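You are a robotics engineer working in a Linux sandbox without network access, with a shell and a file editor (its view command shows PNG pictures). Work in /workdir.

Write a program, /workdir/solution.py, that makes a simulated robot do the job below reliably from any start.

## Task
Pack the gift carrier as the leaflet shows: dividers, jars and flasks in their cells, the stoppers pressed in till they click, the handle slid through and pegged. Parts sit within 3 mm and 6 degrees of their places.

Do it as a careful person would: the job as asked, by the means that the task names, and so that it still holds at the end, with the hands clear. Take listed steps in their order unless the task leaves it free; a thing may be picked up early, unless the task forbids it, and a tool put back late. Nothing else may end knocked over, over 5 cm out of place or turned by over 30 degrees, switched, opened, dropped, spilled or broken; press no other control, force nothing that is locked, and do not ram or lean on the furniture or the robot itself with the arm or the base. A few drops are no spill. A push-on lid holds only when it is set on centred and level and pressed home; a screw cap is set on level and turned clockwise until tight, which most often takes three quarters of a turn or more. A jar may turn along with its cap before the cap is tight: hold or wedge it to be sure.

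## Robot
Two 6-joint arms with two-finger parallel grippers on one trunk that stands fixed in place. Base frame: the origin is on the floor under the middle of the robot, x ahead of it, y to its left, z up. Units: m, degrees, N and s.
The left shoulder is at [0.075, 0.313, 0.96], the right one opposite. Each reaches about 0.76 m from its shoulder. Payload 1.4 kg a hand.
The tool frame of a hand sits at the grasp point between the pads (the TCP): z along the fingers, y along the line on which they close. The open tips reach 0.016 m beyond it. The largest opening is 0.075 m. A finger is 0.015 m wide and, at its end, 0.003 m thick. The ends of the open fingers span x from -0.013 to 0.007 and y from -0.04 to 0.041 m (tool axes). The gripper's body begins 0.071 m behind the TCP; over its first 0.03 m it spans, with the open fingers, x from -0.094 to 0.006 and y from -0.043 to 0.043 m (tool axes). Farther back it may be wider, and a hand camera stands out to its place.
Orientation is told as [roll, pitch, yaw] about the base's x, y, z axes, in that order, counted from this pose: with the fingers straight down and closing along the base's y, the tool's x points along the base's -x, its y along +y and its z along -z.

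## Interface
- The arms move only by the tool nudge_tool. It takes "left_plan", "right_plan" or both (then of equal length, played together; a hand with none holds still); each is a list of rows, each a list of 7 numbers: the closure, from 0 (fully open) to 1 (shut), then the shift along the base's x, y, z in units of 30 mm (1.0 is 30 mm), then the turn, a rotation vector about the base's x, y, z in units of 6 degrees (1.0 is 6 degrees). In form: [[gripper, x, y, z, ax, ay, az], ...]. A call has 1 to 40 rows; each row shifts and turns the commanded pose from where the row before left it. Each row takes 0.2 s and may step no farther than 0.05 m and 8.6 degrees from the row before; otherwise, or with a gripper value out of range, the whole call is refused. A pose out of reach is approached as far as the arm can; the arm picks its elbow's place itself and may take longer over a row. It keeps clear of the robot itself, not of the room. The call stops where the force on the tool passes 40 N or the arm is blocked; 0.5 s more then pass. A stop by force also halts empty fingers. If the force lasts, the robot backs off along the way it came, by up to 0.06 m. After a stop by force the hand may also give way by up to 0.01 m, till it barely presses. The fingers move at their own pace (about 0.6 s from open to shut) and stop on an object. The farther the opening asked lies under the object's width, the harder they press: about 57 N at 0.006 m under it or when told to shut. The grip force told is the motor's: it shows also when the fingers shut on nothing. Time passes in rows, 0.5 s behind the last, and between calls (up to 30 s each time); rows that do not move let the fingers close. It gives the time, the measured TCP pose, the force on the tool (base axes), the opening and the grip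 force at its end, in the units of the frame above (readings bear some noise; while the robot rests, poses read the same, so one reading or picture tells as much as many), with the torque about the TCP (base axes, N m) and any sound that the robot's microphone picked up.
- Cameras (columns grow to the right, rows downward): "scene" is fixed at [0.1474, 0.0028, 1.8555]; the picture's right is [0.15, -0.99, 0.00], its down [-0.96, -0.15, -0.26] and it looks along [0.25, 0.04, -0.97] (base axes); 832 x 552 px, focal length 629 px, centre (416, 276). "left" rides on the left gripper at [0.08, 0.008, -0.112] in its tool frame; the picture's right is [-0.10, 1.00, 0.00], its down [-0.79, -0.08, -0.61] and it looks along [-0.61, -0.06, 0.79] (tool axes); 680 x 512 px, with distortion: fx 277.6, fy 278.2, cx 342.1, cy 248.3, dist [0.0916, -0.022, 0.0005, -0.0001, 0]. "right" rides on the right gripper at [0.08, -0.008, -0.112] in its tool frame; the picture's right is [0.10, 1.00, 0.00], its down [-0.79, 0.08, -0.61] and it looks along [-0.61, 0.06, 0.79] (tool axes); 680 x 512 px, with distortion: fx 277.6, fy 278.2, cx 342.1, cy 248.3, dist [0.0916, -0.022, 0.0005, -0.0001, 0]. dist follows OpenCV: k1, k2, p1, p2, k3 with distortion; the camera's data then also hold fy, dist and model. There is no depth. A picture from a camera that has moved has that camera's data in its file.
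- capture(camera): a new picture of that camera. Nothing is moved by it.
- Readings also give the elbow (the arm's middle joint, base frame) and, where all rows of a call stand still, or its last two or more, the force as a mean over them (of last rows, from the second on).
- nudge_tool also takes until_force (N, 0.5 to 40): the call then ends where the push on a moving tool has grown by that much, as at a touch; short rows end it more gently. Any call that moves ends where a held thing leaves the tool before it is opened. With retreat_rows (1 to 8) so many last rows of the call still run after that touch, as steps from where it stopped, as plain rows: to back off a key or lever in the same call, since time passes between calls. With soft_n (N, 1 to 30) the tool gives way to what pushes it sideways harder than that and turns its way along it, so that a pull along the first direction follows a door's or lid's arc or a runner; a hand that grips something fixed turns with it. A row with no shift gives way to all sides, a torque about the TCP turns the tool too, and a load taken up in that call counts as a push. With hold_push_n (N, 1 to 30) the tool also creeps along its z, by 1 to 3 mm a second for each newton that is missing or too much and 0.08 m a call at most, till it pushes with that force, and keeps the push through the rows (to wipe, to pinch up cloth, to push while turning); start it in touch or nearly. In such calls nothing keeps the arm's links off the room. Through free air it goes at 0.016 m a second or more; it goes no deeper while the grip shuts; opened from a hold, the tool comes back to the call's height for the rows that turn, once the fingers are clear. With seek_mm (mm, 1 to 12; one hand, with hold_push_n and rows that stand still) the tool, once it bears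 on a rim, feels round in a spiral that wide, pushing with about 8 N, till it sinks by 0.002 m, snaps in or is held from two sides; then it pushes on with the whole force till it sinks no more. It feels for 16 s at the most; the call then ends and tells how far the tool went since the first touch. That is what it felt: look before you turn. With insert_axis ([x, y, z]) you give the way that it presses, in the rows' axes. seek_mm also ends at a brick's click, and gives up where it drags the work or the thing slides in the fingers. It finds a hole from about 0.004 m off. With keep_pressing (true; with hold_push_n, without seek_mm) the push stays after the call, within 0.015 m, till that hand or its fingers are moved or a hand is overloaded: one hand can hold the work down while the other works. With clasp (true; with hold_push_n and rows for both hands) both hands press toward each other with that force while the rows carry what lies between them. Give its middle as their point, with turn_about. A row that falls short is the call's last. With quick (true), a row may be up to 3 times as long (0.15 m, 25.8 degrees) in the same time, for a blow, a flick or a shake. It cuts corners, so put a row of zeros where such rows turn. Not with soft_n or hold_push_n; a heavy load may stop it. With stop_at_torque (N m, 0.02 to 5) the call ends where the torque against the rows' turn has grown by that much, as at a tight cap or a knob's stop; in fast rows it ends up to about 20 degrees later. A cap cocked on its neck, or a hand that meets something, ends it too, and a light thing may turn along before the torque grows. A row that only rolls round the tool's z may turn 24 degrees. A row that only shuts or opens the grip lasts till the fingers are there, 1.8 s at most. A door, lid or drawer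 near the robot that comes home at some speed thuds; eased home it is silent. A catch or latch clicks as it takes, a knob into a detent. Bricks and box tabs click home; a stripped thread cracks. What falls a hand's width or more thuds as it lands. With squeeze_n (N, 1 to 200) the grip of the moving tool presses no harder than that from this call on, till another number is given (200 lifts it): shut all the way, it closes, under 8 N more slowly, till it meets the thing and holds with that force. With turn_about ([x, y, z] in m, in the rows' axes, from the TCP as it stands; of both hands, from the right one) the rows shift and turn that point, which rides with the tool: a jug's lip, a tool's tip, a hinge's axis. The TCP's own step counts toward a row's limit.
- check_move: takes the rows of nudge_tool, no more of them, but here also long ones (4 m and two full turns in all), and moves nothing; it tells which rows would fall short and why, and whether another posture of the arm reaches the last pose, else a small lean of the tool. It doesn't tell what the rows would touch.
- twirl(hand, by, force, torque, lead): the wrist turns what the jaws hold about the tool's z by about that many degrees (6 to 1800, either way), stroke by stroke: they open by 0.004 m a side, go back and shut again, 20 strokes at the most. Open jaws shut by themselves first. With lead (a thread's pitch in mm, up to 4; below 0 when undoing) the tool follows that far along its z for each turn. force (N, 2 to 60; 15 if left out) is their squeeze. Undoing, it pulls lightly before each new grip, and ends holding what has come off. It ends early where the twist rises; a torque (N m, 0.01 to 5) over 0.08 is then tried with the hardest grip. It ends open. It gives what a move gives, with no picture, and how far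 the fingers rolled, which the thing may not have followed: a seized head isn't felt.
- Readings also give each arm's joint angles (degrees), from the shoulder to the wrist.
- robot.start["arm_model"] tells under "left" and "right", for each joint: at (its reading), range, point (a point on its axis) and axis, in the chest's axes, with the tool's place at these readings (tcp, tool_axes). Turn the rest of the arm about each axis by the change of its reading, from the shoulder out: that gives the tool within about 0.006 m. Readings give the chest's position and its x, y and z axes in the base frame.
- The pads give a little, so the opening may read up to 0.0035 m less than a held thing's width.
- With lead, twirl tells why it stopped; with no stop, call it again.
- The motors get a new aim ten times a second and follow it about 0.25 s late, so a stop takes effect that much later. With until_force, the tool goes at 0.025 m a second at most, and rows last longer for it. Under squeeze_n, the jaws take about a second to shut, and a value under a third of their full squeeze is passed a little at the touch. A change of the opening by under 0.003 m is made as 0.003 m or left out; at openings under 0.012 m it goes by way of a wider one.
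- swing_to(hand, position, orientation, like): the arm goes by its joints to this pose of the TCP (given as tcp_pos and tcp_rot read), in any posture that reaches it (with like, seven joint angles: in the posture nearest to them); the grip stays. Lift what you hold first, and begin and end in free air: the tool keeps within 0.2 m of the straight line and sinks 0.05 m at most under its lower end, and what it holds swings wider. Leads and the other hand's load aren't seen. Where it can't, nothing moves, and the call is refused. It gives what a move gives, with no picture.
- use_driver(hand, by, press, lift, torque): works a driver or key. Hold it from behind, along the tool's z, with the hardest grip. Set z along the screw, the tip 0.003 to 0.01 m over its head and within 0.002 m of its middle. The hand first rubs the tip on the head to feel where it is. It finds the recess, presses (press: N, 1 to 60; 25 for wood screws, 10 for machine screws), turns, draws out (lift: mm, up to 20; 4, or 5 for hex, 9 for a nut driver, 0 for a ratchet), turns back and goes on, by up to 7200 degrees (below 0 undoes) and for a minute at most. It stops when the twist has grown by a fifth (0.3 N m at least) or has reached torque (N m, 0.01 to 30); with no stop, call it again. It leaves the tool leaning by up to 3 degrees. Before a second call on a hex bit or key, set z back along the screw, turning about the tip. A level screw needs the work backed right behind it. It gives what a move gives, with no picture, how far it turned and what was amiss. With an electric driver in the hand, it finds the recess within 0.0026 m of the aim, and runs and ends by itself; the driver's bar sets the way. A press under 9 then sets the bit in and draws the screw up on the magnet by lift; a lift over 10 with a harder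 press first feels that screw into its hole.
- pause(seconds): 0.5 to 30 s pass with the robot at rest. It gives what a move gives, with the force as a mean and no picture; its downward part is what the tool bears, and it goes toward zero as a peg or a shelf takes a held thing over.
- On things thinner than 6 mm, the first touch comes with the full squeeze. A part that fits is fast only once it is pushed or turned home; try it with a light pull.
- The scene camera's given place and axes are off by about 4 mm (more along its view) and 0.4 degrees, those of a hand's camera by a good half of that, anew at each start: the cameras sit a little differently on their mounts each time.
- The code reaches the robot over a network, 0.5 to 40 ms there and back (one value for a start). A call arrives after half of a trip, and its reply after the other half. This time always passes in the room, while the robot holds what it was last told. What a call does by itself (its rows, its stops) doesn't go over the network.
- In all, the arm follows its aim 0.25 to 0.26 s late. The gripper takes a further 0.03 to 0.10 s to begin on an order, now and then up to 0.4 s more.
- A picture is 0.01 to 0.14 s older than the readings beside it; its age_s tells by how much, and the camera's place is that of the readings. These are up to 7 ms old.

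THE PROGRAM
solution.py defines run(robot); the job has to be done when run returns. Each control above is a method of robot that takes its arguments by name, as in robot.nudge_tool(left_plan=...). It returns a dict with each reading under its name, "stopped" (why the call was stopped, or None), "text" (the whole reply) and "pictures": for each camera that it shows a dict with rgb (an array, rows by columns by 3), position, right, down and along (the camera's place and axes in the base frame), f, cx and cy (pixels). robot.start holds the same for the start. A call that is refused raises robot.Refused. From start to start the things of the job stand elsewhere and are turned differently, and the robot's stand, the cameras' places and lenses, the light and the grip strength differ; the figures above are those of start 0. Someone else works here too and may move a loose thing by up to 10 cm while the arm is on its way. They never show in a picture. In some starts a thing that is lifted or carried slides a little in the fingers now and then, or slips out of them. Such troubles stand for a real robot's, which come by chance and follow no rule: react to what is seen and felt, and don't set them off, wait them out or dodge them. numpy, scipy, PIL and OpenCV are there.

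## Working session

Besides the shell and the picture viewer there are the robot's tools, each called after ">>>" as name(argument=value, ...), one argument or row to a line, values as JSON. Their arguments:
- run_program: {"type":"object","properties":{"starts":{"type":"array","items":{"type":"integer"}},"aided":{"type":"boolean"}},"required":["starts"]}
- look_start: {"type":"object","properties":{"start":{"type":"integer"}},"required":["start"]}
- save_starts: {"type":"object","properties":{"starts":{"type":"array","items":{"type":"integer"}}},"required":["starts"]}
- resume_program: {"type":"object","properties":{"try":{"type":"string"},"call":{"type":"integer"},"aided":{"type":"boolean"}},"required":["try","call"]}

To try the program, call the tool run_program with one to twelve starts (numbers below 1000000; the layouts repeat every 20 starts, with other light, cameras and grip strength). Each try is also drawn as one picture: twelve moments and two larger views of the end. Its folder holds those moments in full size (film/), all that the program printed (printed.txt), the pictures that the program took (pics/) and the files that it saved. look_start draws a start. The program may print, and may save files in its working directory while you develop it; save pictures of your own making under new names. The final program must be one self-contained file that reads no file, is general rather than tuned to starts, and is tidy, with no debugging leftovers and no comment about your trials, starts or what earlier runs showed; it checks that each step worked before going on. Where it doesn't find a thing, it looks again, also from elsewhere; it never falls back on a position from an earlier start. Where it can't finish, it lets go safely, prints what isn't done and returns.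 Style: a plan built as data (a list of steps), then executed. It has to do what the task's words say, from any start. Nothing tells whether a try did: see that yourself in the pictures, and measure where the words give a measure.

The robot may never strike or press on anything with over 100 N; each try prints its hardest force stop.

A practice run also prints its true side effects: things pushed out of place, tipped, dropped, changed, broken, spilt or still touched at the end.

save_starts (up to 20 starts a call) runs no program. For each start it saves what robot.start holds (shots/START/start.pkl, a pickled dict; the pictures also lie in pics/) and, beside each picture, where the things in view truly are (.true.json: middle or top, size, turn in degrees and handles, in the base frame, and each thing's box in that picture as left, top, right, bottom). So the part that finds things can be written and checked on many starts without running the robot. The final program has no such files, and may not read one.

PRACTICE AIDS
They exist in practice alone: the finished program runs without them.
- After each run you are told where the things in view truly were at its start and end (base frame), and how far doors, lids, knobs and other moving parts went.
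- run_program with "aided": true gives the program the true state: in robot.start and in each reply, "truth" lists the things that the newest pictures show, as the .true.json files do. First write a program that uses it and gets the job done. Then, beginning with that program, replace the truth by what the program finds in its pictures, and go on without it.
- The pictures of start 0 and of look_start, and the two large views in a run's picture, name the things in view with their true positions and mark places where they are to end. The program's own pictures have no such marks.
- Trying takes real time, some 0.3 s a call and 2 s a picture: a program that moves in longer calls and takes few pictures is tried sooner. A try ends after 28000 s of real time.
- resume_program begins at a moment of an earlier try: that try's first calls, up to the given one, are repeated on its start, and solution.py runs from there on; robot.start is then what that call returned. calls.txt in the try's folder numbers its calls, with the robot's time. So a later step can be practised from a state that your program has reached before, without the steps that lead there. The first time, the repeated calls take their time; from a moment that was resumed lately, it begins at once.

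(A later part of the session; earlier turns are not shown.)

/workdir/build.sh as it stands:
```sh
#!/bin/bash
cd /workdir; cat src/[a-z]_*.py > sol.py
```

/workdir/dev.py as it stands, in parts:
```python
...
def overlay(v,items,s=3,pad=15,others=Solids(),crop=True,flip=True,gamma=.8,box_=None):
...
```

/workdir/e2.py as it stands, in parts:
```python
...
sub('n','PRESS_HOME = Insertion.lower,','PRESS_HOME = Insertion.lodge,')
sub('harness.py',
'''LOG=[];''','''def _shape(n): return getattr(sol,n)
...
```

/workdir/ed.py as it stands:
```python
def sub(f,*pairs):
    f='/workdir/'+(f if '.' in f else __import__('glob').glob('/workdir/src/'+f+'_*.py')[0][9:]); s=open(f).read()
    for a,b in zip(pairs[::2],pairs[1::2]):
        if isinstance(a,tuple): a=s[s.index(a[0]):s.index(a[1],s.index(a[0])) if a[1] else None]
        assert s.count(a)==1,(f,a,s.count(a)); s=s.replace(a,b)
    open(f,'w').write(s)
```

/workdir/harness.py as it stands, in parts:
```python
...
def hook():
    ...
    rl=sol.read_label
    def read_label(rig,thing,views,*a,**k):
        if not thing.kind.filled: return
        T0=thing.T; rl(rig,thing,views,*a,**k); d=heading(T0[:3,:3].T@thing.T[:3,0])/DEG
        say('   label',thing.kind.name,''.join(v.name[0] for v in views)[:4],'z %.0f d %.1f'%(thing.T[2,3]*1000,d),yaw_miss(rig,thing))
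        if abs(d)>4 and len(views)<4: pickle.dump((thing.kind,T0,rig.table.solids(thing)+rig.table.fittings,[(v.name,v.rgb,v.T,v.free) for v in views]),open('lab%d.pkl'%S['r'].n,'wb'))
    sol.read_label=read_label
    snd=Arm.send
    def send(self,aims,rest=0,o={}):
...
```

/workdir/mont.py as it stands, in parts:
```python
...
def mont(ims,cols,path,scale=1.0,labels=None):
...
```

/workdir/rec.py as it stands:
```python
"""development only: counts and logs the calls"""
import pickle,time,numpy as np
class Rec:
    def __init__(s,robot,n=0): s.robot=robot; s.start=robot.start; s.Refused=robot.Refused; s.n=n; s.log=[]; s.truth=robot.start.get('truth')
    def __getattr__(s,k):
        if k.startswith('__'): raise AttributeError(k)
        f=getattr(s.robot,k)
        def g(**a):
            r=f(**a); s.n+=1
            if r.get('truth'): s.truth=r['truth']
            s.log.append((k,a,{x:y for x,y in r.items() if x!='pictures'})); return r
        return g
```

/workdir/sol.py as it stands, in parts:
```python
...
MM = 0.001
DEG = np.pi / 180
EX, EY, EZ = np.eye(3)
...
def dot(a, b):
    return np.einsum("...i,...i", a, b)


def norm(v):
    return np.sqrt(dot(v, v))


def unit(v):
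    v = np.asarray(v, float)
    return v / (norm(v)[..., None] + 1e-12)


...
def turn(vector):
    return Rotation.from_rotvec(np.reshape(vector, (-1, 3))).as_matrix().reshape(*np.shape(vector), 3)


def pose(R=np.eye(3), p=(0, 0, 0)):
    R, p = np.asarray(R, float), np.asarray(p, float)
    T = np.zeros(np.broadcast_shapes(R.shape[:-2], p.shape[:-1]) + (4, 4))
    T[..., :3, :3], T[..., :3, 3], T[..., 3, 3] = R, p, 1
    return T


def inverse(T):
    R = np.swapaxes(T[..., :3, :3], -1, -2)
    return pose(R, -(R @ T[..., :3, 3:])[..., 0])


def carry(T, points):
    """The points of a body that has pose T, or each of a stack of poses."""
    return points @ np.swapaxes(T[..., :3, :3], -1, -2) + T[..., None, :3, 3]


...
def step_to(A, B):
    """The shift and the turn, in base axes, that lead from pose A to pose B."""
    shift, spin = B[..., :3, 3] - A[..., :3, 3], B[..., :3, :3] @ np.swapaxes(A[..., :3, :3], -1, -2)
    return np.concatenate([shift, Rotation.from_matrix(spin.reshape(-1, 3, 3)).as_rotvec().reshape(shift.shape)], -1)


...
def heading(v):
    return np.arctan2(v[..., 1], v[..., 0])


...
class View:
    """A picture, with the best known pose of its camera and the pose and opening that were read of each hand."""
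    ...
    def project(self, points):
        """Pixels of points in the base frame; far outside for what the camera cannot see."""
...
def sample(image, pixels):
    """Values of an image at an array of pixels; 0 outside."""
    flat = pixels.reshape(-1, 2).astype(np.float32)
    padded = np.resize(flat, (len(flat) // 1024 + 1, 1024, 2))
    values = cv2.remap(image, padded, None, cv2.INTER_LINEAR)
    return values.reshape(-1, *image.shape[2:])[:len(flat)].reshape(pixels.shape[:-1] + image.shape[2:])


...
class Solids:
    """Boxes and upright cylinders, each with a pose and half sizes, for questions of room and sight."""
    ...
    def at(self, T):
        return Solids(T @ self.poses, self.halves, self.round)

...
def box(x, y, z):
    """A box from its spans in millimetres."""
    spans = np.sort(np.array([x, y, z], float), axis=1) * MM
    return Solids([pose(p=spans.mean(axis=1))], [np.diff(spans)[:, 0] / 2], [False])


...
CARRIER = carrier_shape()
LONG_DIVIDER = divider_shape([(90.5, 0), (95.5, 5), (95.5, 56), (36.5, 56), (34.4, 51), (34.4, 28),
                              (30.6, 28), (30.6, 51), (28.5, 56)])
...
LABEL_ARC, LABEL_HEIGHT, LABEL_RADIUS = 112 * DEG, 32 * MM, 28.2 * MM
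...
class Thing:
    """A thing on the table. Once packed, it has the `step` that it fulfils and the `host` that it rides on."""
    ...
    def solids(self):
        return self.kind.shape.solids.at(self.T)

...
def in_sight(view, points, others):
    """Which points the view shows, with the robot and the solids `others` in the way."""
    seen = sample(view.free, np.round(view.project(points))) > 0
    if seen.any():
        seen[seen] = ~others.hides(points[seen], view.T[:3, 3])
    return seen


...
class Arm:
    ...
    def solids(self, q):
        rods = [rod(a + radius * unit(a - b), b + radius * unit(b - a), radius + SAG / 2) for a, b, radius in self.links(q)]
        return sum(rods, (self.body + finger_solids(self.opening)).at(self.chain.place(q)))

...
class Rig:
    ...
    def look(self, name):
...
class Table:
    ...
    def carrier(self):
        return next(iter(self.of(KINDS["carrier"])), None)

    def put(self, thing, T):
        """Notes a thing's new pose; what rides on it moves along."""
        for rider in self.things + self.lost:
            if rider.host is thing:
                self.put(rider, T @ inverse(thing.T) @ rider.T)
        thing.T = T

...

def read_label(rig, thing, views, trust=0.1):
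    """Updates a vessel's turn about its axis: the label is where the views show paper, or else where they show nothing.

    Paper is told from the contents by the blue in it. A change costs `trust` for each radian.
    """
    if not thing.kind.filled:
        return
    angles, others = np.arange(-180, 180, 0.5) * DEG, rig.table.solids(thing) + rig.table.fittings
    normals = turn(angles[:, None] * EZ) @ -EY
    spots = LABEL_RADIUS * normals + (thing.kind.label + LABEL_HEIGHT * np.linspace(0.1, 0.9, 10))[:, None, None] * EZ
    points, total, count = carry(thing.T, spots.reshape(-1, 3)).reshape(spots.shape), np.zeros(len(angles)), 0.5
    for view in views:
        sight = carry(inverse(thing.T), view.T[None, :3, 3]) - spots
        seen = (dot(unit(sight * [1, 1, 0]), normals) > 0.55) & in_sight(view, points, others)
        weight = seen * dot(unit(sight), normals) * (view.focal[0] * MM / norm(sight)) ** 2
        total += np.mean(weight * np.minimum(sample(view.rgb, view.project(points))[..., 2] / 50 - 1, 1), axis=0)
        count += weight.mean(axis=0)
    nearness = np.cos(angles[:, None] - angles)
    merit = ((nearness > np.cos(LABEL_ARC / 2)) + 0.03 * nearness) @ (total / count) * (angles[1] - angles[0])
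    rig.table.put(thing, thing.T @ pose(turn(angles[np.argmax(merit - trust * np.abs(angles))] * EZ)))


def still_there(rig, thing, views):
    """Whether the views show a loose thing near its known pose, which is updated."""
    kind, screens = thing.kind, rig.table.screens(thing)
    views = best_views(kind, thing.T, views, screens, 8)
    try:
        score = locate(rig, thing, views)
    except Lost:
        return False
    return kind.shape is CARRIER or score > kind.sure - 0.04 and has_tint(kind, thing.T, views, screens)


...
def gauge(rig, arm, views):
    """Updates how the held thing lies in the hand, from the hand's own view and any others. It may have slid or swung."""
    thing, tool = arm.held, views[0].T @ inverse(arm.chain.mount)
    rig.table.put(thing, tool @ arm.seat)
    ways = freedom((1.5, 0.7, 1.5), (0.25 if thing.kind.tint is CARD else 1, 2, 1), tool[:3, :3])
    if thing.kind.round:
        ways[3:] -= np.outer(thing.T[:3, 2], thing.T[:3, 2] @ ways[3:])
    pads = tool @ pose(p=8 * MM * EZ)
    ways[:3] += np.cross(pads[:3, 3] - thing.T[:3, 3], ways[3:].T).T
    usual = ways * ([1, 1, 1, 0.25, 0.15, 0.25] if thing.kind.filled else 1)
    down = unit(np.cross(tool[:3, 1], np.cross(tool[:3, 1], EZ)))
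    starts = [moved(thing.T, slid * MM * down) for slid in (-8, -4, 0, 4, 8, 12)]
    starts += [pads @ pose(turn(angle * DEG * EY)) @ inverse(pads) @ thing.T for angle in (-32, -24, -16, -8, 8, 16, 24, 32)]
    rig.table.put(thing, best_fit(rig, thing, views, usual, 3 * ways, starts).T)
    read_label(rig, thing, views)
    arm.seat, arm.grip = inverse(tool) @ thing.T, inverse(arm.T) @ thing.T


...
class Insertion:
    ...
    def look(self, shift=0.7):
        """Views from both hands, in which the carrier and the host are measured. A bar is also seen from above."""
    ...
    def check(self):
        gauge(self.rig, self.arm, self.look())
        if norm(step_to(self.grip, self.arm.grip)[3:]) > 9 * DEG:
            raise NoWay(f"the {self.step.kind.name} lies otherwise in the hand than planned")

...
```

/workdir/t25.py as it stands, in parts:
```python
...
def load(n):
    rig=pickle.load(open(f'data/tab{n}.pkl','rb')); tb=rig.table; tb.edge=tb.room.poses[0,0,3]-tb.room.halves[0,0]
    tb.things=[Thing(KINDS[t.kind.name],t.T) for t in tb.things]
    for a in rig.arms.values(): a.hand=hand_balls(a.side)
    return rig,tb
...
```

>>> run_program(
  starts=[142,150,177,152],
  aided=true,
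)

```text
start 142: the program ran to its end; ended at 1121 s after 734 calls; force stops 0; side effects: gc flask1 is still touched; picture: runs/061_start142/film.png
truly, at the start (base frame, m): gift carrier middle [0.406, 0.036, 0.846], turned -66.0 degrees; long card divider middle [0.554, -0.296, 0.798], turned -96.0 degrees; carrier handle middle [0.405, -0.279, 0.787], turned -96.0 degrees; small ajvar jar middle [0.411, 0.211, 0.818], turned 5.0 degrees; brandy flask middle [0.551, 0.53, 0.787], turned -178.0 degrees; small plum butter jar middle [0.418, 0.408, 0.818], turned -90.0 degrees; brandy flask middle [0.516, 0.356, 0.827], turned 144.0 degrees; small apricot jar middle [0.406, 0.321, 0.818], turned 0.0 degrees; brandy flask middle [0.507, 0.209, 0.827], turned 99.0 degrees; short card divider middle [0.505, -0.29, 0.798], turned -96.0 degrees; handle peg middle [0.319, -0.388, 0.777], turned 177.0 degrees; short card divider middle [0.457, -0.285, 0.798], turned -96.0 degrees; handle peg middle [0.475, -0.38, 0.777], turned 53.0 degrees; flask stopper middle [0.36, 0.421, 0.784], turned 15.0 degrees; flask stopper middle [0.284, 0.369, 0.772], turned 70.0 degrees; flask stopper middle [0.482, 0.425, 0.783], turned -141.0 degrees
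truly, at the end (base frame, m): gift carrier middle [0.368, 0.004, 0.846], turned -89.0 degrees; long card divider middle [0.368, 0.004, 0.794], turned -89.0 degrees; carrier handle middle [0.405, -0.279, 0.787], turned -96.0 degrees; small ajvar jar middle [0.411, 0.211, 0.818], turned 5.0 degrees; brandy flask middle [0.399, 0.069, 0.823], turned -89.0 degrees; small plum butter jar middle [0.418, 0.408, 0.818], turned -90.0 degrees; brandy flask middle [0.4, 0.006, 0.839], turned -89.0 degrees; small apricot jar middle [0.406, 0.321, 0.818], turned 0.0 degrees; brandy flask middle [0.401, -0.06, 0.823], turned -88.0 degrees; short card divider middle [0.368, -0.029, 0.794], turned -179.0 degrees; handle peg middle [0.317, -0.388, 0.777], turned 177.0 degrees; short card divider middle [0.368, 0.037, 0.794], turned -179.0 degrees; handle peg middle [0.473, -0.381, 0.777], turned 53.0 degrees; flask stopper middle [0.401, -0.06, 0.883], turned -41.0 degrees; flask stopper middle [0.401, 0.006, 0.898], turned -104.0 degrees; divider board middle [0.445, -0.284, 0.778], turned -96.0 degrees
3@236 refit mine 1.5 -1.9 0.3 | true 1.4 -2.7 -0.0 tilt 0 yaw -2 mine 0
3@265 refit mine -0.3 -0.8 -0.1 | true 0.5 -1.6 -0.0 tilt 0 yaw -2 mine 33
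3@283 the flask lies otherwise in the hand than planned check
5@386 the way leads out of reach line<creep<put_down<fetch
5@446 the flask lies otherwise in the hand than planned check
5@480 the flask lies otherwise in the hand than planned check
4@687 refit mine -0.0 2.1 0.4 | true -0.5 1.5 -0.0 tilt 0 yaw -2 mine -0
4@716 refit mine 0.1 1.0 -0.1 | true -0.5 0.5 -0.0 tilt 0 yaw 0 mine -53
4@731 no free way for the left arm find<travel<hover<__init__
undone [4, 8, 9, 10, 11, 12, 13, 14] calls 734 real 886

start 150: the program ran to its end; ended at 795 s after 536 calls; force stops 0; side effects: gc flask1 is still touched; picture: runs/061_start150/film.png
truly, at the start (base frame, m): gift carrier middle [0.425, 0.036, 0.846], turned -93.0 degrees; long card divider middle [0.492, -0.233, 0.798], turned -85.0 degrees; carrier handle middle [0.343, -0.247, 0.787], turned -85.0 degrees; small ajvar jar middle [0.368, 0.232, 0.818], turned -90.0 degrees; brandy flask middle [0.457, 0.42, 0.827], turned -92.0 degrees; small plum butter jar middle [0.37, 0.446, 0.818], turned 111.0 degrees; brandy flask middle [0.468, 0.32, 0.827], turned -90.0 degrees; small apricot jar middle [0.358, 0.315, 0.818], turned 64.0 degrees; brandy flask middle [0.473, 0.204, 0.827], turned 86.0 degrees; short card divider middle [0.443, -0.238, 0.798], turned -85.0 degrees; handle peg middle [0.309, -0.24, 0.777], turned -166.0 degrees; short card divider middle [0.395, -0.242, 0.798], turned -85.0 degrees; handle peg middle [0.308, -0.363, 0.777], turned -157.0 degrees; flask stopper middle [0.256, 0.219, 0.784], turned -61.0 degrees; flask stopper middle [0.225, 0.304, 0.771], turned -59.0 degrees; flask stopper middle [0.264, 0.465, 0.773], turned 37.0 degrees
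truly, at the end (base frame, m): gift carrier middle [0.371, 0.035, 0.846], turned -91.0 degrees; long card divider middle [0.371, 0.035, 0.794], turned -91.0 degrees; carrier handle middle [0.343, -0.247, 0.787], turned -85.0 degrees; small ajvar jar middle [0.368, 0.232, 0.818], turned -90.0 degrees; brandy flask middle [0.4, -0.03, 0.823], turned -92.0 degrees; small plum butter jar middle [0.37, 0.446, 0.818], turned 111.0 degrees; brandy flask middle [0.404, 0.035, 0.839], turned -130.0 degrees; small apricot jar middle [0.358, 0.315, 0.818], turned 64.0 degrees; brandy flask middle [0.473, 0.204, 0.827], turned 86.0 degrees; short card divider middle [0.37, 0.002, 0.794], turned 179.0 degrees; handle peg middle [0.307, -0.241, 0.777], turned -166.0 degrees; short card divider middle [0.372, 0.068, 0.794], turned 179.0 degrees; handle peg middle [0.306, -0.364, 0.777], turned -157.0 degrees; flask stopper middle [0.256, 0.219, 0.784], turned -61.0 degrees; flask stopper middle [0.225, 0.304, 0.771], turned -59.0 degrees; flask stopper middle [0.264, 0.465, 0.773], turned 37.0 degrees
3@242 refit mine 1.2 1.4 -0.2 | true 2.3 0.7 -0.0 tilt 0 yaw -1 mine 0
4@314 refit mine -0.9 1.2 0.2 | true 0.3 1.5 -0.0 tilt 0 yaw 0 mine 33
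4@332 the flask lies otherwise in the hand than planned check
4@364 refit mine -0.2 0.9 -0.3 | true 0.3 0.5 -0.0 tilt 0 yaw -1 mine 35
4@382 the flask lies otherwise in the hand than planned check
4@443 refit mine -0.8 1.2 -0.3 | true 0.3 0.5 -0.0 tilt 0 yaw 0 mine 36
4@461 the flask lies otherwise in the hand than planned check
4@514 refit mine -0.0 1.6 -0.0 | true 1.3 1.5 -0.0 tilt 0 yaw 0 mine 39
4@532 the flask lies otherwise in the hand than planned check
undone [4, 5, 6, 7, 8, 9, 10, 11, 12, 13, 14] calls 536 real 670

start 177: the program ran to its end; ended at 1340 s after 920 calls; force stops 0; side effects: gc flask2 is still touched; picture: runs/061_start177/film.png
truly, at the start (base frame, m): gift carrier middle [0.469, 0.138, 0.846], turned -95.0 degrees; long card divider middle [0.599, -0.143, 0.798], turned -87.0 degrees; carrier handle middle [0.45, -0.151, 0.787], turned -87.0 degrees; small ajvar jar middle [0.468, 0.332, 0.818], turned -90.0 degrees; brandy flask middle [0.598, 0.55, 0.827], turned 123.0 degrees; small plum butter jar middle [0.443, 0.625, 0.788], turned 4.0 degrees; brandy flask middle [0.564, 0.398, 0.827], turned 90.0 degrees; small apricot jar middle [0.468, 0.42, 0.818], turned -90.0 degrees; brandy flask middle [0.567, 0.314, 0.827], turned 12.0 degrees; short card divider middle [0.55, -0.146, 0.798], turned -87.0 degrees; handle peg middle [0.401, -0.279, 0.777], turned 21.0 degrees; short card divider middle [0.502, -0.148, 0.798], turned -87.0 degrees; handle peg middle [0.509, -0.251, 0.777], turned 148.0 degrees; flask stopper middle [0.34, 0.501, 0.773], turned -37.0 degrees; flask stopper middle [0.523, 0.482, 0.783], turned -166.0 degrees; flask stopper middle [0.338, 0.353, 0.774], turned 8.0 degrees
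truly, at the end (base frame, m): gift carrier middle [0.409, 0.124, 0.846], turned -89.0 degrees; long card divider middle [0.409, 0.124, 0.794], turned -89.0 degrees; carrier handle middle [0.449, -0.151, 0.787], turned -87.0 degrees; small ajvar jar middle [0.376, 0.188, 0.814], turned -89.0 degrees; brandy flask middle [0.441, 0.19, 0.823], turned -88.0 degrees; small plum butter jar middle [0.377, 0.124, 0.814], turned -89.0 degrees; brandy flask middle [0.443, 0.059, 0.823], turned -89.0 degrees; small apricot jar middle [0.378, 0.058, 0.814], turned -89.0 degrees; brandy flask middle [0.44, 0.122, 0.903], turned -107.0 degrees; short card divider middle [0.409, 0.091, 0.794], turned -179.0 degrees; handle peg middle [0.4, -0.279, 0.777], turned 21.0 degrees; short card divider middle [0.408, 0.157, 0.794], turned 1.0 degrees; handle peg middle [0.507, -0.25, 0.777], turned 148.0 degrees; flask stopper middle [0.44, 0.122, 0.962], turned -109.0 degrees; flask stopper middle [0.441, 0.19, 0.883], turned 141.0 degrees; flask stopper middle [0.443, 0.059, 0.883], turned -92.0 degrees
3@247 the flask lies otherwise in the hand than planned check
5@403 the flask lies otherwise in the hand than planned check
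10@733 the plum butter jar lies otherwise in the hand than planned check
11@821 refit mine -1.5 -0.4 0.2 | true -1.7 -0.6 0.5 tilt 0 yaw 0 mine -0
4@862 refit mine 1.0 1.3 -0.5 | true 1.5 0.5 -0.0 tilt 0 yaw 0 mine -42
4@890 refit mine -0.2 1.8 -0.2 | true 0.5 1.5 -0.0 tilt 0 yaw 42 mine 0
4@908 the flask lies otherwise in the hand than planned check
4@916 the flask lies otherwise in the hand than planned check
undone [4, 5, 12, 13, 14] calls 920 real 1079

start 152: the program ran to its end; ended at 1332 s after 921 calls; force stops 0; side effects: gc flask0 is still touched; picture: runs/061_start152/film.png
truly, at the start (base frame, m): gift carrier middle [0.432, 0.008, 0.846], turned -101.0 degrees; long card divider middle [0.543, -0.265, 0.798], turned -90.0 degrees; carrier handle middle [0.393, -0.265, 0.787], turned -90.0 degrees; small ajvar jar middle [0.401, 0.248, 0.818], turned -88.0 degrees; brandy flask middle [0.509, 0.43, 0.827], turned 147.0 degrees; small plum butter jar middle [0.409, 0.441, 0.818], turned -108.0 degrees; brandy flask middle [0.514, 0.328, 0.827], turned -86.0 degrees; small apricot jar middle [0.414, 0.322, 0.818], turned -86.0 degrees; brandy flask middle [0.501, 0.206, 0.827], turned -61.0 degrees; short card divider middle [0.493, -0.265, 0.798], turned -90.0 degrees; handle peg middle [0.35, -0.397, 0.777], turned -11.0 degrees; short card divider middle [0.445, -0.265, 0.798], turned -90.0 degrees; handle peg middle [0.309, -0.382, 0.777], turned -58.0 degrees; flask stopper middle [0.294, 0.121, 0.773], turned -115.0 degrees; flask stopper middle [0.329, 0.317, 0.784], turned -86.0 degrees; flask stopper middle [0.334, 0.229, 0.784], turned -86.0 degrees
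truly, at the end (base frame, m): gift carrier middle [0.402, 0.007, 0.846], turned -91.0 degrees; long card divider middle [0.402, 0.007, 0.794], turned -91.0 degrees; carrier handle middle [0.393, -0.265, 0.787], turned -90.0 degrees; small ajvar jar middle [0.371, 0.072, 0.814], turned -91.0 degrees; brandy flask middle [0.437, 0.009, 0.905], turned -149.0 degrees; small plum butter jar middle [0.37, 0.008, 0.814], turned -91.0 degrees; brandy flask middle [0.437, 0.071, 0.823], turned -91.0 degrees; small apricot jar middle [0.37, -0.056, 0.814], turned -91.0 degrees; brandy flask middle [0.433, -0.057, 0.823], turned -93.0 degrees; short card divider middle [0.401, -0.026, 0.794], turned 179.0 degrees; handle peg middle [0.322, -0.438, 0.767], turned -49.0 degrees; short card divider middle [0.402, 0.04, 0.794], turned 179.0 degrees; handle peg middle [0.31, -0.382, 0.777], turned -58.0 degrees; flask stopper middle [0.437, 0.071, 0.883], turned -118.0 degrees; flask stopper middle [0.433, -0.057, 0.883], turned 134.0 degrees; flask stopper middle [0.436, 0.008, 0.964], turned -127.0 degrees
4@270 the flask lies otherwise in the hand than planned check
5@388 refit mine 1.4 1.3 0.3 | true 1.3 0.4 -0.0 tilt 0 yaw 0 mine -0
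8@555 the stopper is not where it was best_fit<locate<put_down<fetch
3@819 refit mine 1.6 0.2 -0.3 | true 1.3 0.7 -0.0 tilt 0 yaw 1 mine 11
4@847 refit mine 0.9 -1.1 -0.3 | true 0.3 -0.5 -0.0 tilt 0 yaw 1 mine -31
4@866 the flask lies otherwise in the hand than planned check
4@888 the flask lies otherwise in the hand than planned check
4@917 the flask lies otherwise in the hand than planned check
undone [4, 5, 12, 13, 14] calls 921 real 1039
```

```bash
cd /workdir && for s in 142 150 177 152; do echo "== $s"; grep " label" runs/061_start$s/dev.txt | awk '{$1=$1; print}' | sed 's/label //; s/ butter//; s/ jar//; s/yawerr/e/' | tr '\n' '|' | cut -c1-3800; echo; done
```

```text
== 142
51 ajvar llll z 770 d 4.0 e -1.1|51 plum llll z 770 d -90.0 e -0.1|51 flask llll z 788 d -79.5 e 179.4 lying|51 flask llll z 770 d 101.5 e 2.4|51 flask llll z 770 d 147.0 e 2.9|51 apricot llll z 770 d -0.5 e -0.6|212 flask lr z 842 d -0.0 e 2.2|226 flask lr z 788 d -0.0 e 1.9|235 flask lr z 766 d 0.0 e 2.3|255 flask rl z 784 d 0.0 e 2.0|264 flask rl z 766 d 33.0 e 35.1|283 flask rl z 784 d -33.0 e 2.0|291 flask rl z 842 d -2.5 e -0.2|305 flask rl z 788 d -0.0 e -0.9|318 flask rl z 766 d 0.0 e -0.9|339 flask lr z 843 d -1.0 e 1.7|346 flask lr z 849 d -0.5 e 1.2|360 flask lr z 787 d -0.0 e 0.9|369 flask lr z 766 d 0.0 e 0.9|386 flask l z 820 d 81.5 e 4.7 lying|391 flask l z 819 d 0.0 e 7.1 lying|401 flask ll z 787 d -38.5 e 179.6 lying|418 flask l z 782 d -10.5 e -121.6|428 flask ll z 761 d -32.0 e -151.8|446 flask lr z 842 d -76.5 e 132.5|452 flask l z 793 d -54.0 e 77.9|462 flask ll z 760 d -28.5 e 49.2|480 flask lr z 843 d -46.5 e 3.7|507 flask l z 798 d -0.0 e 3.4|517 flask ll z 760 d -5.0 e -1.5|535 flask lr z 838 d 6.0 e 0.6|549 flask lr z 787 d -0.5 e -0.5|558 flask lr z 765 d 0.0 e -0.2|706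 flask rl z 783 d -2.0 e 0.1|715 flask rl z 766 d -52.5 e -52.6|

== 150
51 ajvar llll z 770 d -89.0 e 0.7|51 plum llll z 770 d 112.0 e 0.7|51 flask llll z 770 d 87.5 e 1.2|51 flask llll z 770 d -90.0 e -0.3|51 flask llll z 770 d -92.5 e -0.8|51 apricot llll z 770 d 65.0 e 0.7|211 flask lr z 839 d -0.0 e 0.1|225 flask lr z 785 d 0.5 e 0.6|232 flask lr z 782 d -0.0 e 0.0|241 flask lr z 765 d 0.0 e 1.1|261 flask rl z 782 d 0.5 e 1.7|270 flask rl z 765 d -0.0 e 1.0|290 flask lr z 844 d 0.5 e 1.0|304 flask lr z 786 d -0.0 e 0.9|313 flask lr z 766 d 33.5 e 33.2|332 flask lr z 779 d -33.0 e 0.8|340 flask lr z 842 d -0.0 e 1.1|354 flask lr z 787 d -0.0 e 0.7|363 flask lr z 766 d 35.0 e 36.4|382 flask lr z 786 d -35.5 e 0.1|411 flask lr z 843 d -0.0 e 0.2|425 flask lr z 788 d -0.0 e -0.1|442 flask lr z 766 d 36.0 e 36.5|461 flask lr z 783 d -36.5 e -0.0|490 flask lr z 840 d 0.5 e 0.5|504 flask lr z 787 d 0.0 e 0.7|513 flask lr z 765 d 39.5 e 39.3|532 flask lr z 782 d -40.0 e -0.3|

== 177
51 ajvar llll z 770 d -90.0 e 0.3|51 plum llll z 787 d -89.5 e 0.6 lying|51 flask llll z 769 d 104.5 e 26.8|51 flask llll z 770 d 154.5 e 64.8|51 flask llll z 770 d 11.0 e -0.7|51 apricot llll z 770 d -90.5 e -0.2|219 flask l z 795 d -0.0 e 64.6|229 flask ll z 759 d 0.0 e 64.5|247 flask lr z 844 d -64.0 e -0.4|254 flask l z 792 d 3.0 e 0.0|264 flask ll z 760 d -0.0 e 0.4|282 flask lr z 838 d -0.0 e -0.3|296 flask lr z 785 d -0.0 e -0.0|309 flask lr z 765 d 0.0 e 0.0|328 flask lr z 843 d 0.5 e 0.1|335 flask lr z 844 d -0.0 e 0.1|349 flask lr z 786 d -0.0 e 0.0|358 flask lr z 765 d 0.0 e 0.2|375 flask l z 792 d -0.0 e 29.1|385 flask ll z 761 d 8.5 e 38.3|403 flask lr z 842 d -37.5 e -0.3|430 flask l z 789 d -0.0 e 0.4|440 flask ll z 761 d 1.5 e 1.6|458 flask lr z 837 d -1.0 e -0.8|465 flask lr z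 839 d 0.0 e -0.2|479 flask lr z 787 d 0.0 e 0.1|488 flask lr z 766 d -0.0 e -1.1|667 ajvar lr z 842 d -0.0 e 0.6|681 ajvar lr z 786 d -0.0 e 0.8|690 ajvar lr z 766 d 0.0 e -0.2|707 plum l z 785 d 24.5 e -38.0|715 plum l z 761 d 6.0 e -31.8|733 plum lr z 841 d 32.0 e 0.9|741 plum lr z 843 d -0.5 e -0.3|755 plum lr z 785 d -0.5 e -1.0|762 plum lr z 781 d 0.0 e -0.3|771 plum lr z 766 d 1.0 e 1.2|790 apricot lr z 842 d 0.5 e 0.3|797 apricot lr z 840 d 0.0 e -0.1|811 apricot lr z 786 d 0.5 e 0.4|820 apricot lr z 766 d 0.0 e -0.2|839 apricot lr z 780 d 0.0 e -0.1|846 apricot lr z 782 d 0.0 e -0.2|855 apricot lr z 766 d 0.0 e 0.0|862 ajvar lr z 765 d 0.0 e -0.2|862 plum lr z 765 d -0.5 e 0.7|862 flask lr z 765 d -34.5 e -35.6|862 flask lr z 765 d -1.0 e -1.0|862 flask lr z 765 d -42.0 e -41.8|862 apricot lr z 765 d -3.5 e -3.5|880 flask lr z 784 d 0.0 e -40.8|889 flask lr z 766 d 0.0 e -41.7|908 flask lr z 783 d 60.5 e 18.5|916 flask lr z 847 d -18.5 e 0.3|

== 152
51 ajvar llll z 770 d -89.0 e -0.8|51 plum llll z 770 d -108.5 e -0.3|51 flask llll z 770 d -61.0 e 0.2|51 flask llll z 770 d -88.0 e -1.8|51 flask llll z 770 d 123.5 e -23.3|51 apricot llll z 770 d -87.0 e -0.8|211 flask lr z 844 d -1.5 e -1.7|225 flask lr z 787 d 0.5 e -0.8|250 flask lr z 767 d 0.0 e -1.1|270 flask lr z 846 d 22.5 e -1.0|277 flask l z 793 d 0.0 e -1.2|287 flask ll z 760 d 0.0 e -1.6|306 flask lr z 840 d 1.5 e 0.0|320 flask lr z 788 d -1.0 e -0.7|345 flask lr z 766 d 0.0 e -1.0|364 flask lr z 842 d 1.5 e -0.2|378 flask lr z 787 d -0.0 e 0.1|387 flask lr z 767 d 0.0 e -0.0|406 flask lr z 782 d -0.5 e -0.3|419 flask lr z 767 d -0.0 e 0.0|605 ajvar llll z 770 d 1.0 e 0.1|605 plum llll z 770 d 1.0 e 0.6|605 apricot llll z 771 d -0.0 e 0.1|678 ajvar lr z 846 d 0.0 e 0.4|685 ajvar lr z 842 d 0.0 e -0.0|699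 ajvar lr z 788 d -0.5 e -0.2|716 ajvar lr z 766 d -0.5 e -0.5|735 plum lr z 843 d -1.0 e 0.4|749 plum lr z 787 d -0.0 e -0.1|770 plum lr z 767 d -0.0 e 0.2|789 apricot lr z 848 d -0.0 e 0.1|803 apricot lr z 785 d -0.0 e 0.3|812 apricot lr z 766 d 0.5 e 0.5|819 ajvar lr z 766 d -0.0 e -0.5|819 plum lr z 766 d -0.0 e 0.2|819 flask lr z 765 d 11.5 e 10.4|819 flask lr z 766 d -28.0 e -28.0|819 flask lr z 765 d -31.0 e -32.0|819 apricot lr z 766 d -0.0 e 0.5|837 flask rl z 782 d -8.5 e 1.7|846 flask rl z 765 d -0.0 e 1.8|866 flask lr z 784 d 31.0 e -1.5|874 flask lr z 846 d 0.5 e -0.4|888 flask lr z 786 d 60.5 e 59.5|917 flask lr z 846 d -61.0 e -1.5|
```

```bash
cd /workdir && python - <<'E'
from ed import sub
sub('l',('def read_label','def still_there'),'''def read_label(rig, thing, views, trust=0.1):
    """Updates a vessel's turn about its axis, and gives the change.

    Its label is where the views show paper, which is bluer than the contents, or else where they show nothing.
    A change costs `trust` for each radian, up to a limit. What lies below the dividers' top shows too little to be told.
    """
    table = rig.table
    if not thing.kind.filled:
        return np.eye(4)
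    others = table.solids(thing) + table.fittings + (CELLS.at(table.carrier.T) if table.carrier else Solids())
    angles = np.arange(-180, 180, 0.5) * DEG
    normals = turn(angles[:, None] * EZ) @ -EY
    spots = LABEL_RADIUS * normals + (thing.kind.label + LABEL_HEIGHT * np.linspace(0.1, 0.9, 10))[:, None, None] * EZ
    points, total, count = carry(thing.T, spots.reshape(-1, 3)).reshape(spots.shape), np.zeros(len(angles)), 0.5
    for view in views:
        sight = carry(inverse(thing.T), view.T[None, :3, 3]) - spots
        seen = (dot(unit(sight * [1, 1, 0]), normals) > 0.55) & in_sight(view, points, others)
        weight = seen * dot(unit(sight), normals) * (view.focal[0] * MM / norm(sight)) ** 2
        total += np.mean(weight * np.minimum(sample(view.rgb, view.project(points))[..., 2] / 50 - 1, 1), axis=0)
        count += weight.mean(axis=0)
    nearness = np.cos(angles[:, None] - angles)
    merit = ((nearness > np.cos(LABEL_ARC / 2)) + 0.02 * nearness) @ (total / count) * (angles[1] - angles[0])
    change = pose(turn(angles[np.argmax(merit - trust * np.minimum(np.abs(angles), 40 * DEG))] * EZ))
    table.put(thing, thing.T @ change)
    return change


''','''    read_label(rig, thing, views)
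    arm.seat''','''    arm.seat''')
sub('e','''LONG_DIVIDER = ''','''CELLS = box((-104, 104), (-71.5, 71.5), (0, 64))
LONG_DIVIDER = ''')
sub('m','''        gauge(self.rig, self.arm, self.look())
        if norm(step_to(self.grip, self.arm.grip)[3:]) > 9 * DEG:''','''        arm, views = self.arm, self.look()
        gauge(self.rig, arm, views)
        arm.seat, arm.grip = np.array([arm.seat, arm.grip]) @ read_label(self.rig, self.thing, views)
        if norm(step_to(self.grip, arm.grip)[3:]) > 9 * DEG:''')
sub('harness.py','''        if not thing.kind.filled: return
        T0=thing.T; rl(rig''','''        if not thing.kind.filled: return np.eye(4)
        T0=thing.T; ch=rl(rig''','''open('lab%d.pkl'%S['r'].n,'wb'))
''','''open('lab%d.pkl'%S['r'].n,'wb'))
        return ch
''')
E
./build.sh; cat > t106.py <<'E'
from dev import *
import harness,sys,json,sol
ims=[];lab=[]
for f in sorted(glob.glob('runs/061_start*/lab*.pkl')):
    run=f.rsplit('/',1)[0]; kind,T0,others,vs=pickle.load(open(f,'rb')); V=[]
    for name,rgb,T,free in vs:
        v=View(name,dict(json.load(open(run+'/pics/000_%s.json'%name)),rgb=rgb)); v.T=T; v.free=free; V.append(v)
    n=int(f.split('lab')[-1][:-4]); ck=max((int(c.split('ck')[-1][:-4]),c) for c in glob.glob(run+'/ck*.pkl') if int(c.split('ck')[-1][:-4])<n)[1]
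    rig=pickle.load(open(ck,'rb'))[0]; tb=rig.table; tb.solids=lambda *a:others; t=Thing(kind,T0)
    d=heading(read_label(rig,t,V)[:3,0])/DEG
    print(run[-3:],n,'new d %.1f'%d,[l.strip()[4:] for l in open(run+'/dev.txt') if l.startswith('%4d    label'%n)][-1])
    if (run[-3:],n) in (('152',888),('177',908),('150',313),('142',446)):
        for v in V: ims.append(overlay(v,[(kind.shape,T0)],others=others,pad=30,box_=400)); lab.append('%s %d'%(run[-3:],n))
mont(ims,4,'v/x.jpg',labels=lab)
E
OMP_NUM_THREADS=1 python t106.py
```

```text
142 264 new d 0.0    label flask rl z 766 d 33.0 yawerr 35.1
142 283 new d -33.0    label flask rl z 784 d -33.0 yawerr 2.0
142 386 new d 160.5    label flask l z 820 d 81.5 yawerr 4.7 lying
142 401 new d -38.5    label flask ll z 787 d -38.5 yawerr 179.6 lying
142 418 new d -10.5    label flask l z 782 d -10.5 yawerr -121.6
142 428 new d -32.0    label flask ll z 761 d -32.0 yawerr -151.8
142 446 new d 152.5    label flask lr z 842 d -76.5 yawerr 132.5
142 452 new d -62.0    label flask l z 793 d -54.0 yawerr 77.9
142 462 new d -28.5    label flask ll z 760 d -28.5 yawerr 49.2
142 480 new d -47.0    label flask lr z 843 d -46.5 yawerr 3.7
142 517 new d -5.0    label flask ll z 760 d -5.0 yawerr -1.5
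142 535 new d 6.0    label flask lr z 838 d 6.0 yawerr 0.6
142 715 new d 0.0    label flask rl z 766 d -52.5 yawerr -52.6
150 313 new d 0.0    label flask lr z 766 d 33.5 yawerr 33.2
150 332 new d -32.0    label flask lr z 779 d -33.0 yawerr 0.8
150 363 new d 0.0    label flask lr z 766 d 35.0 yawerr 36.4
150 382 new d -35.5    label flask lr z 786 d -35.5 yawerr 0.1
150 442 new d 0.0    label flask lr z 766 d 36.0 yawerr 36.5
150 461 new d -36.5    label flask lr z 783 d -36.5 yawerr -0.0
150 513 new d 0.0    label flask lr z 765 d 39.5 yawerr 39.3
150 532 new d -40.0    label flask lr z 782 d -40.0 yawerr -0.3
152 270 new d 22.5    label flask lr z 846 d 22.5 yawerr -1.0
152 819 new d 0.0    label apricot jar lr z 766 d -0.0 yawerr 0.5
152 837 new d -1.5    label flask rl z 782 d -8.5 yawerr 1.7
152 866 new d 31.0    label flask lr z 784 d 31.0 yawerr -1.5
152 888 new d 154.0    label flask lr z 786 d 60.5 yawerr 59.5
152 917 new d -61.0    label flask lr z 846 d -61.0 yawerr -1.5
177 247 new d -64.5    label flask lr z 844 d -64.0 yawerr -0.4
177 385 new d 8.5    label flask ll z 761 d 8.5 yawerr 38.3
177 403 new d -37.5    label flask lr z 842 d -37.5 yawerr -0.3
177 707 new d 24.5    label plum butter jar l z 785 d 24.5 yawerr -38.0
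177 715 new d -53.0    label plum butter jar l z 761 d 6.0 yawerr -31.8
177 733 new d 32.0    label plum butter jar lr z 841 d 32.0 yawerr 0.9
177 862 new d 0.0    label apricot jar lr z 765 d -3.5 yawerr -3.5
177 908 new d 128.5    label flask lr z 783 d 60.5 yawerr 18.5
177 916 new d -18.5    label flask lr z 847 d -18.5 yawerr 0.3
```

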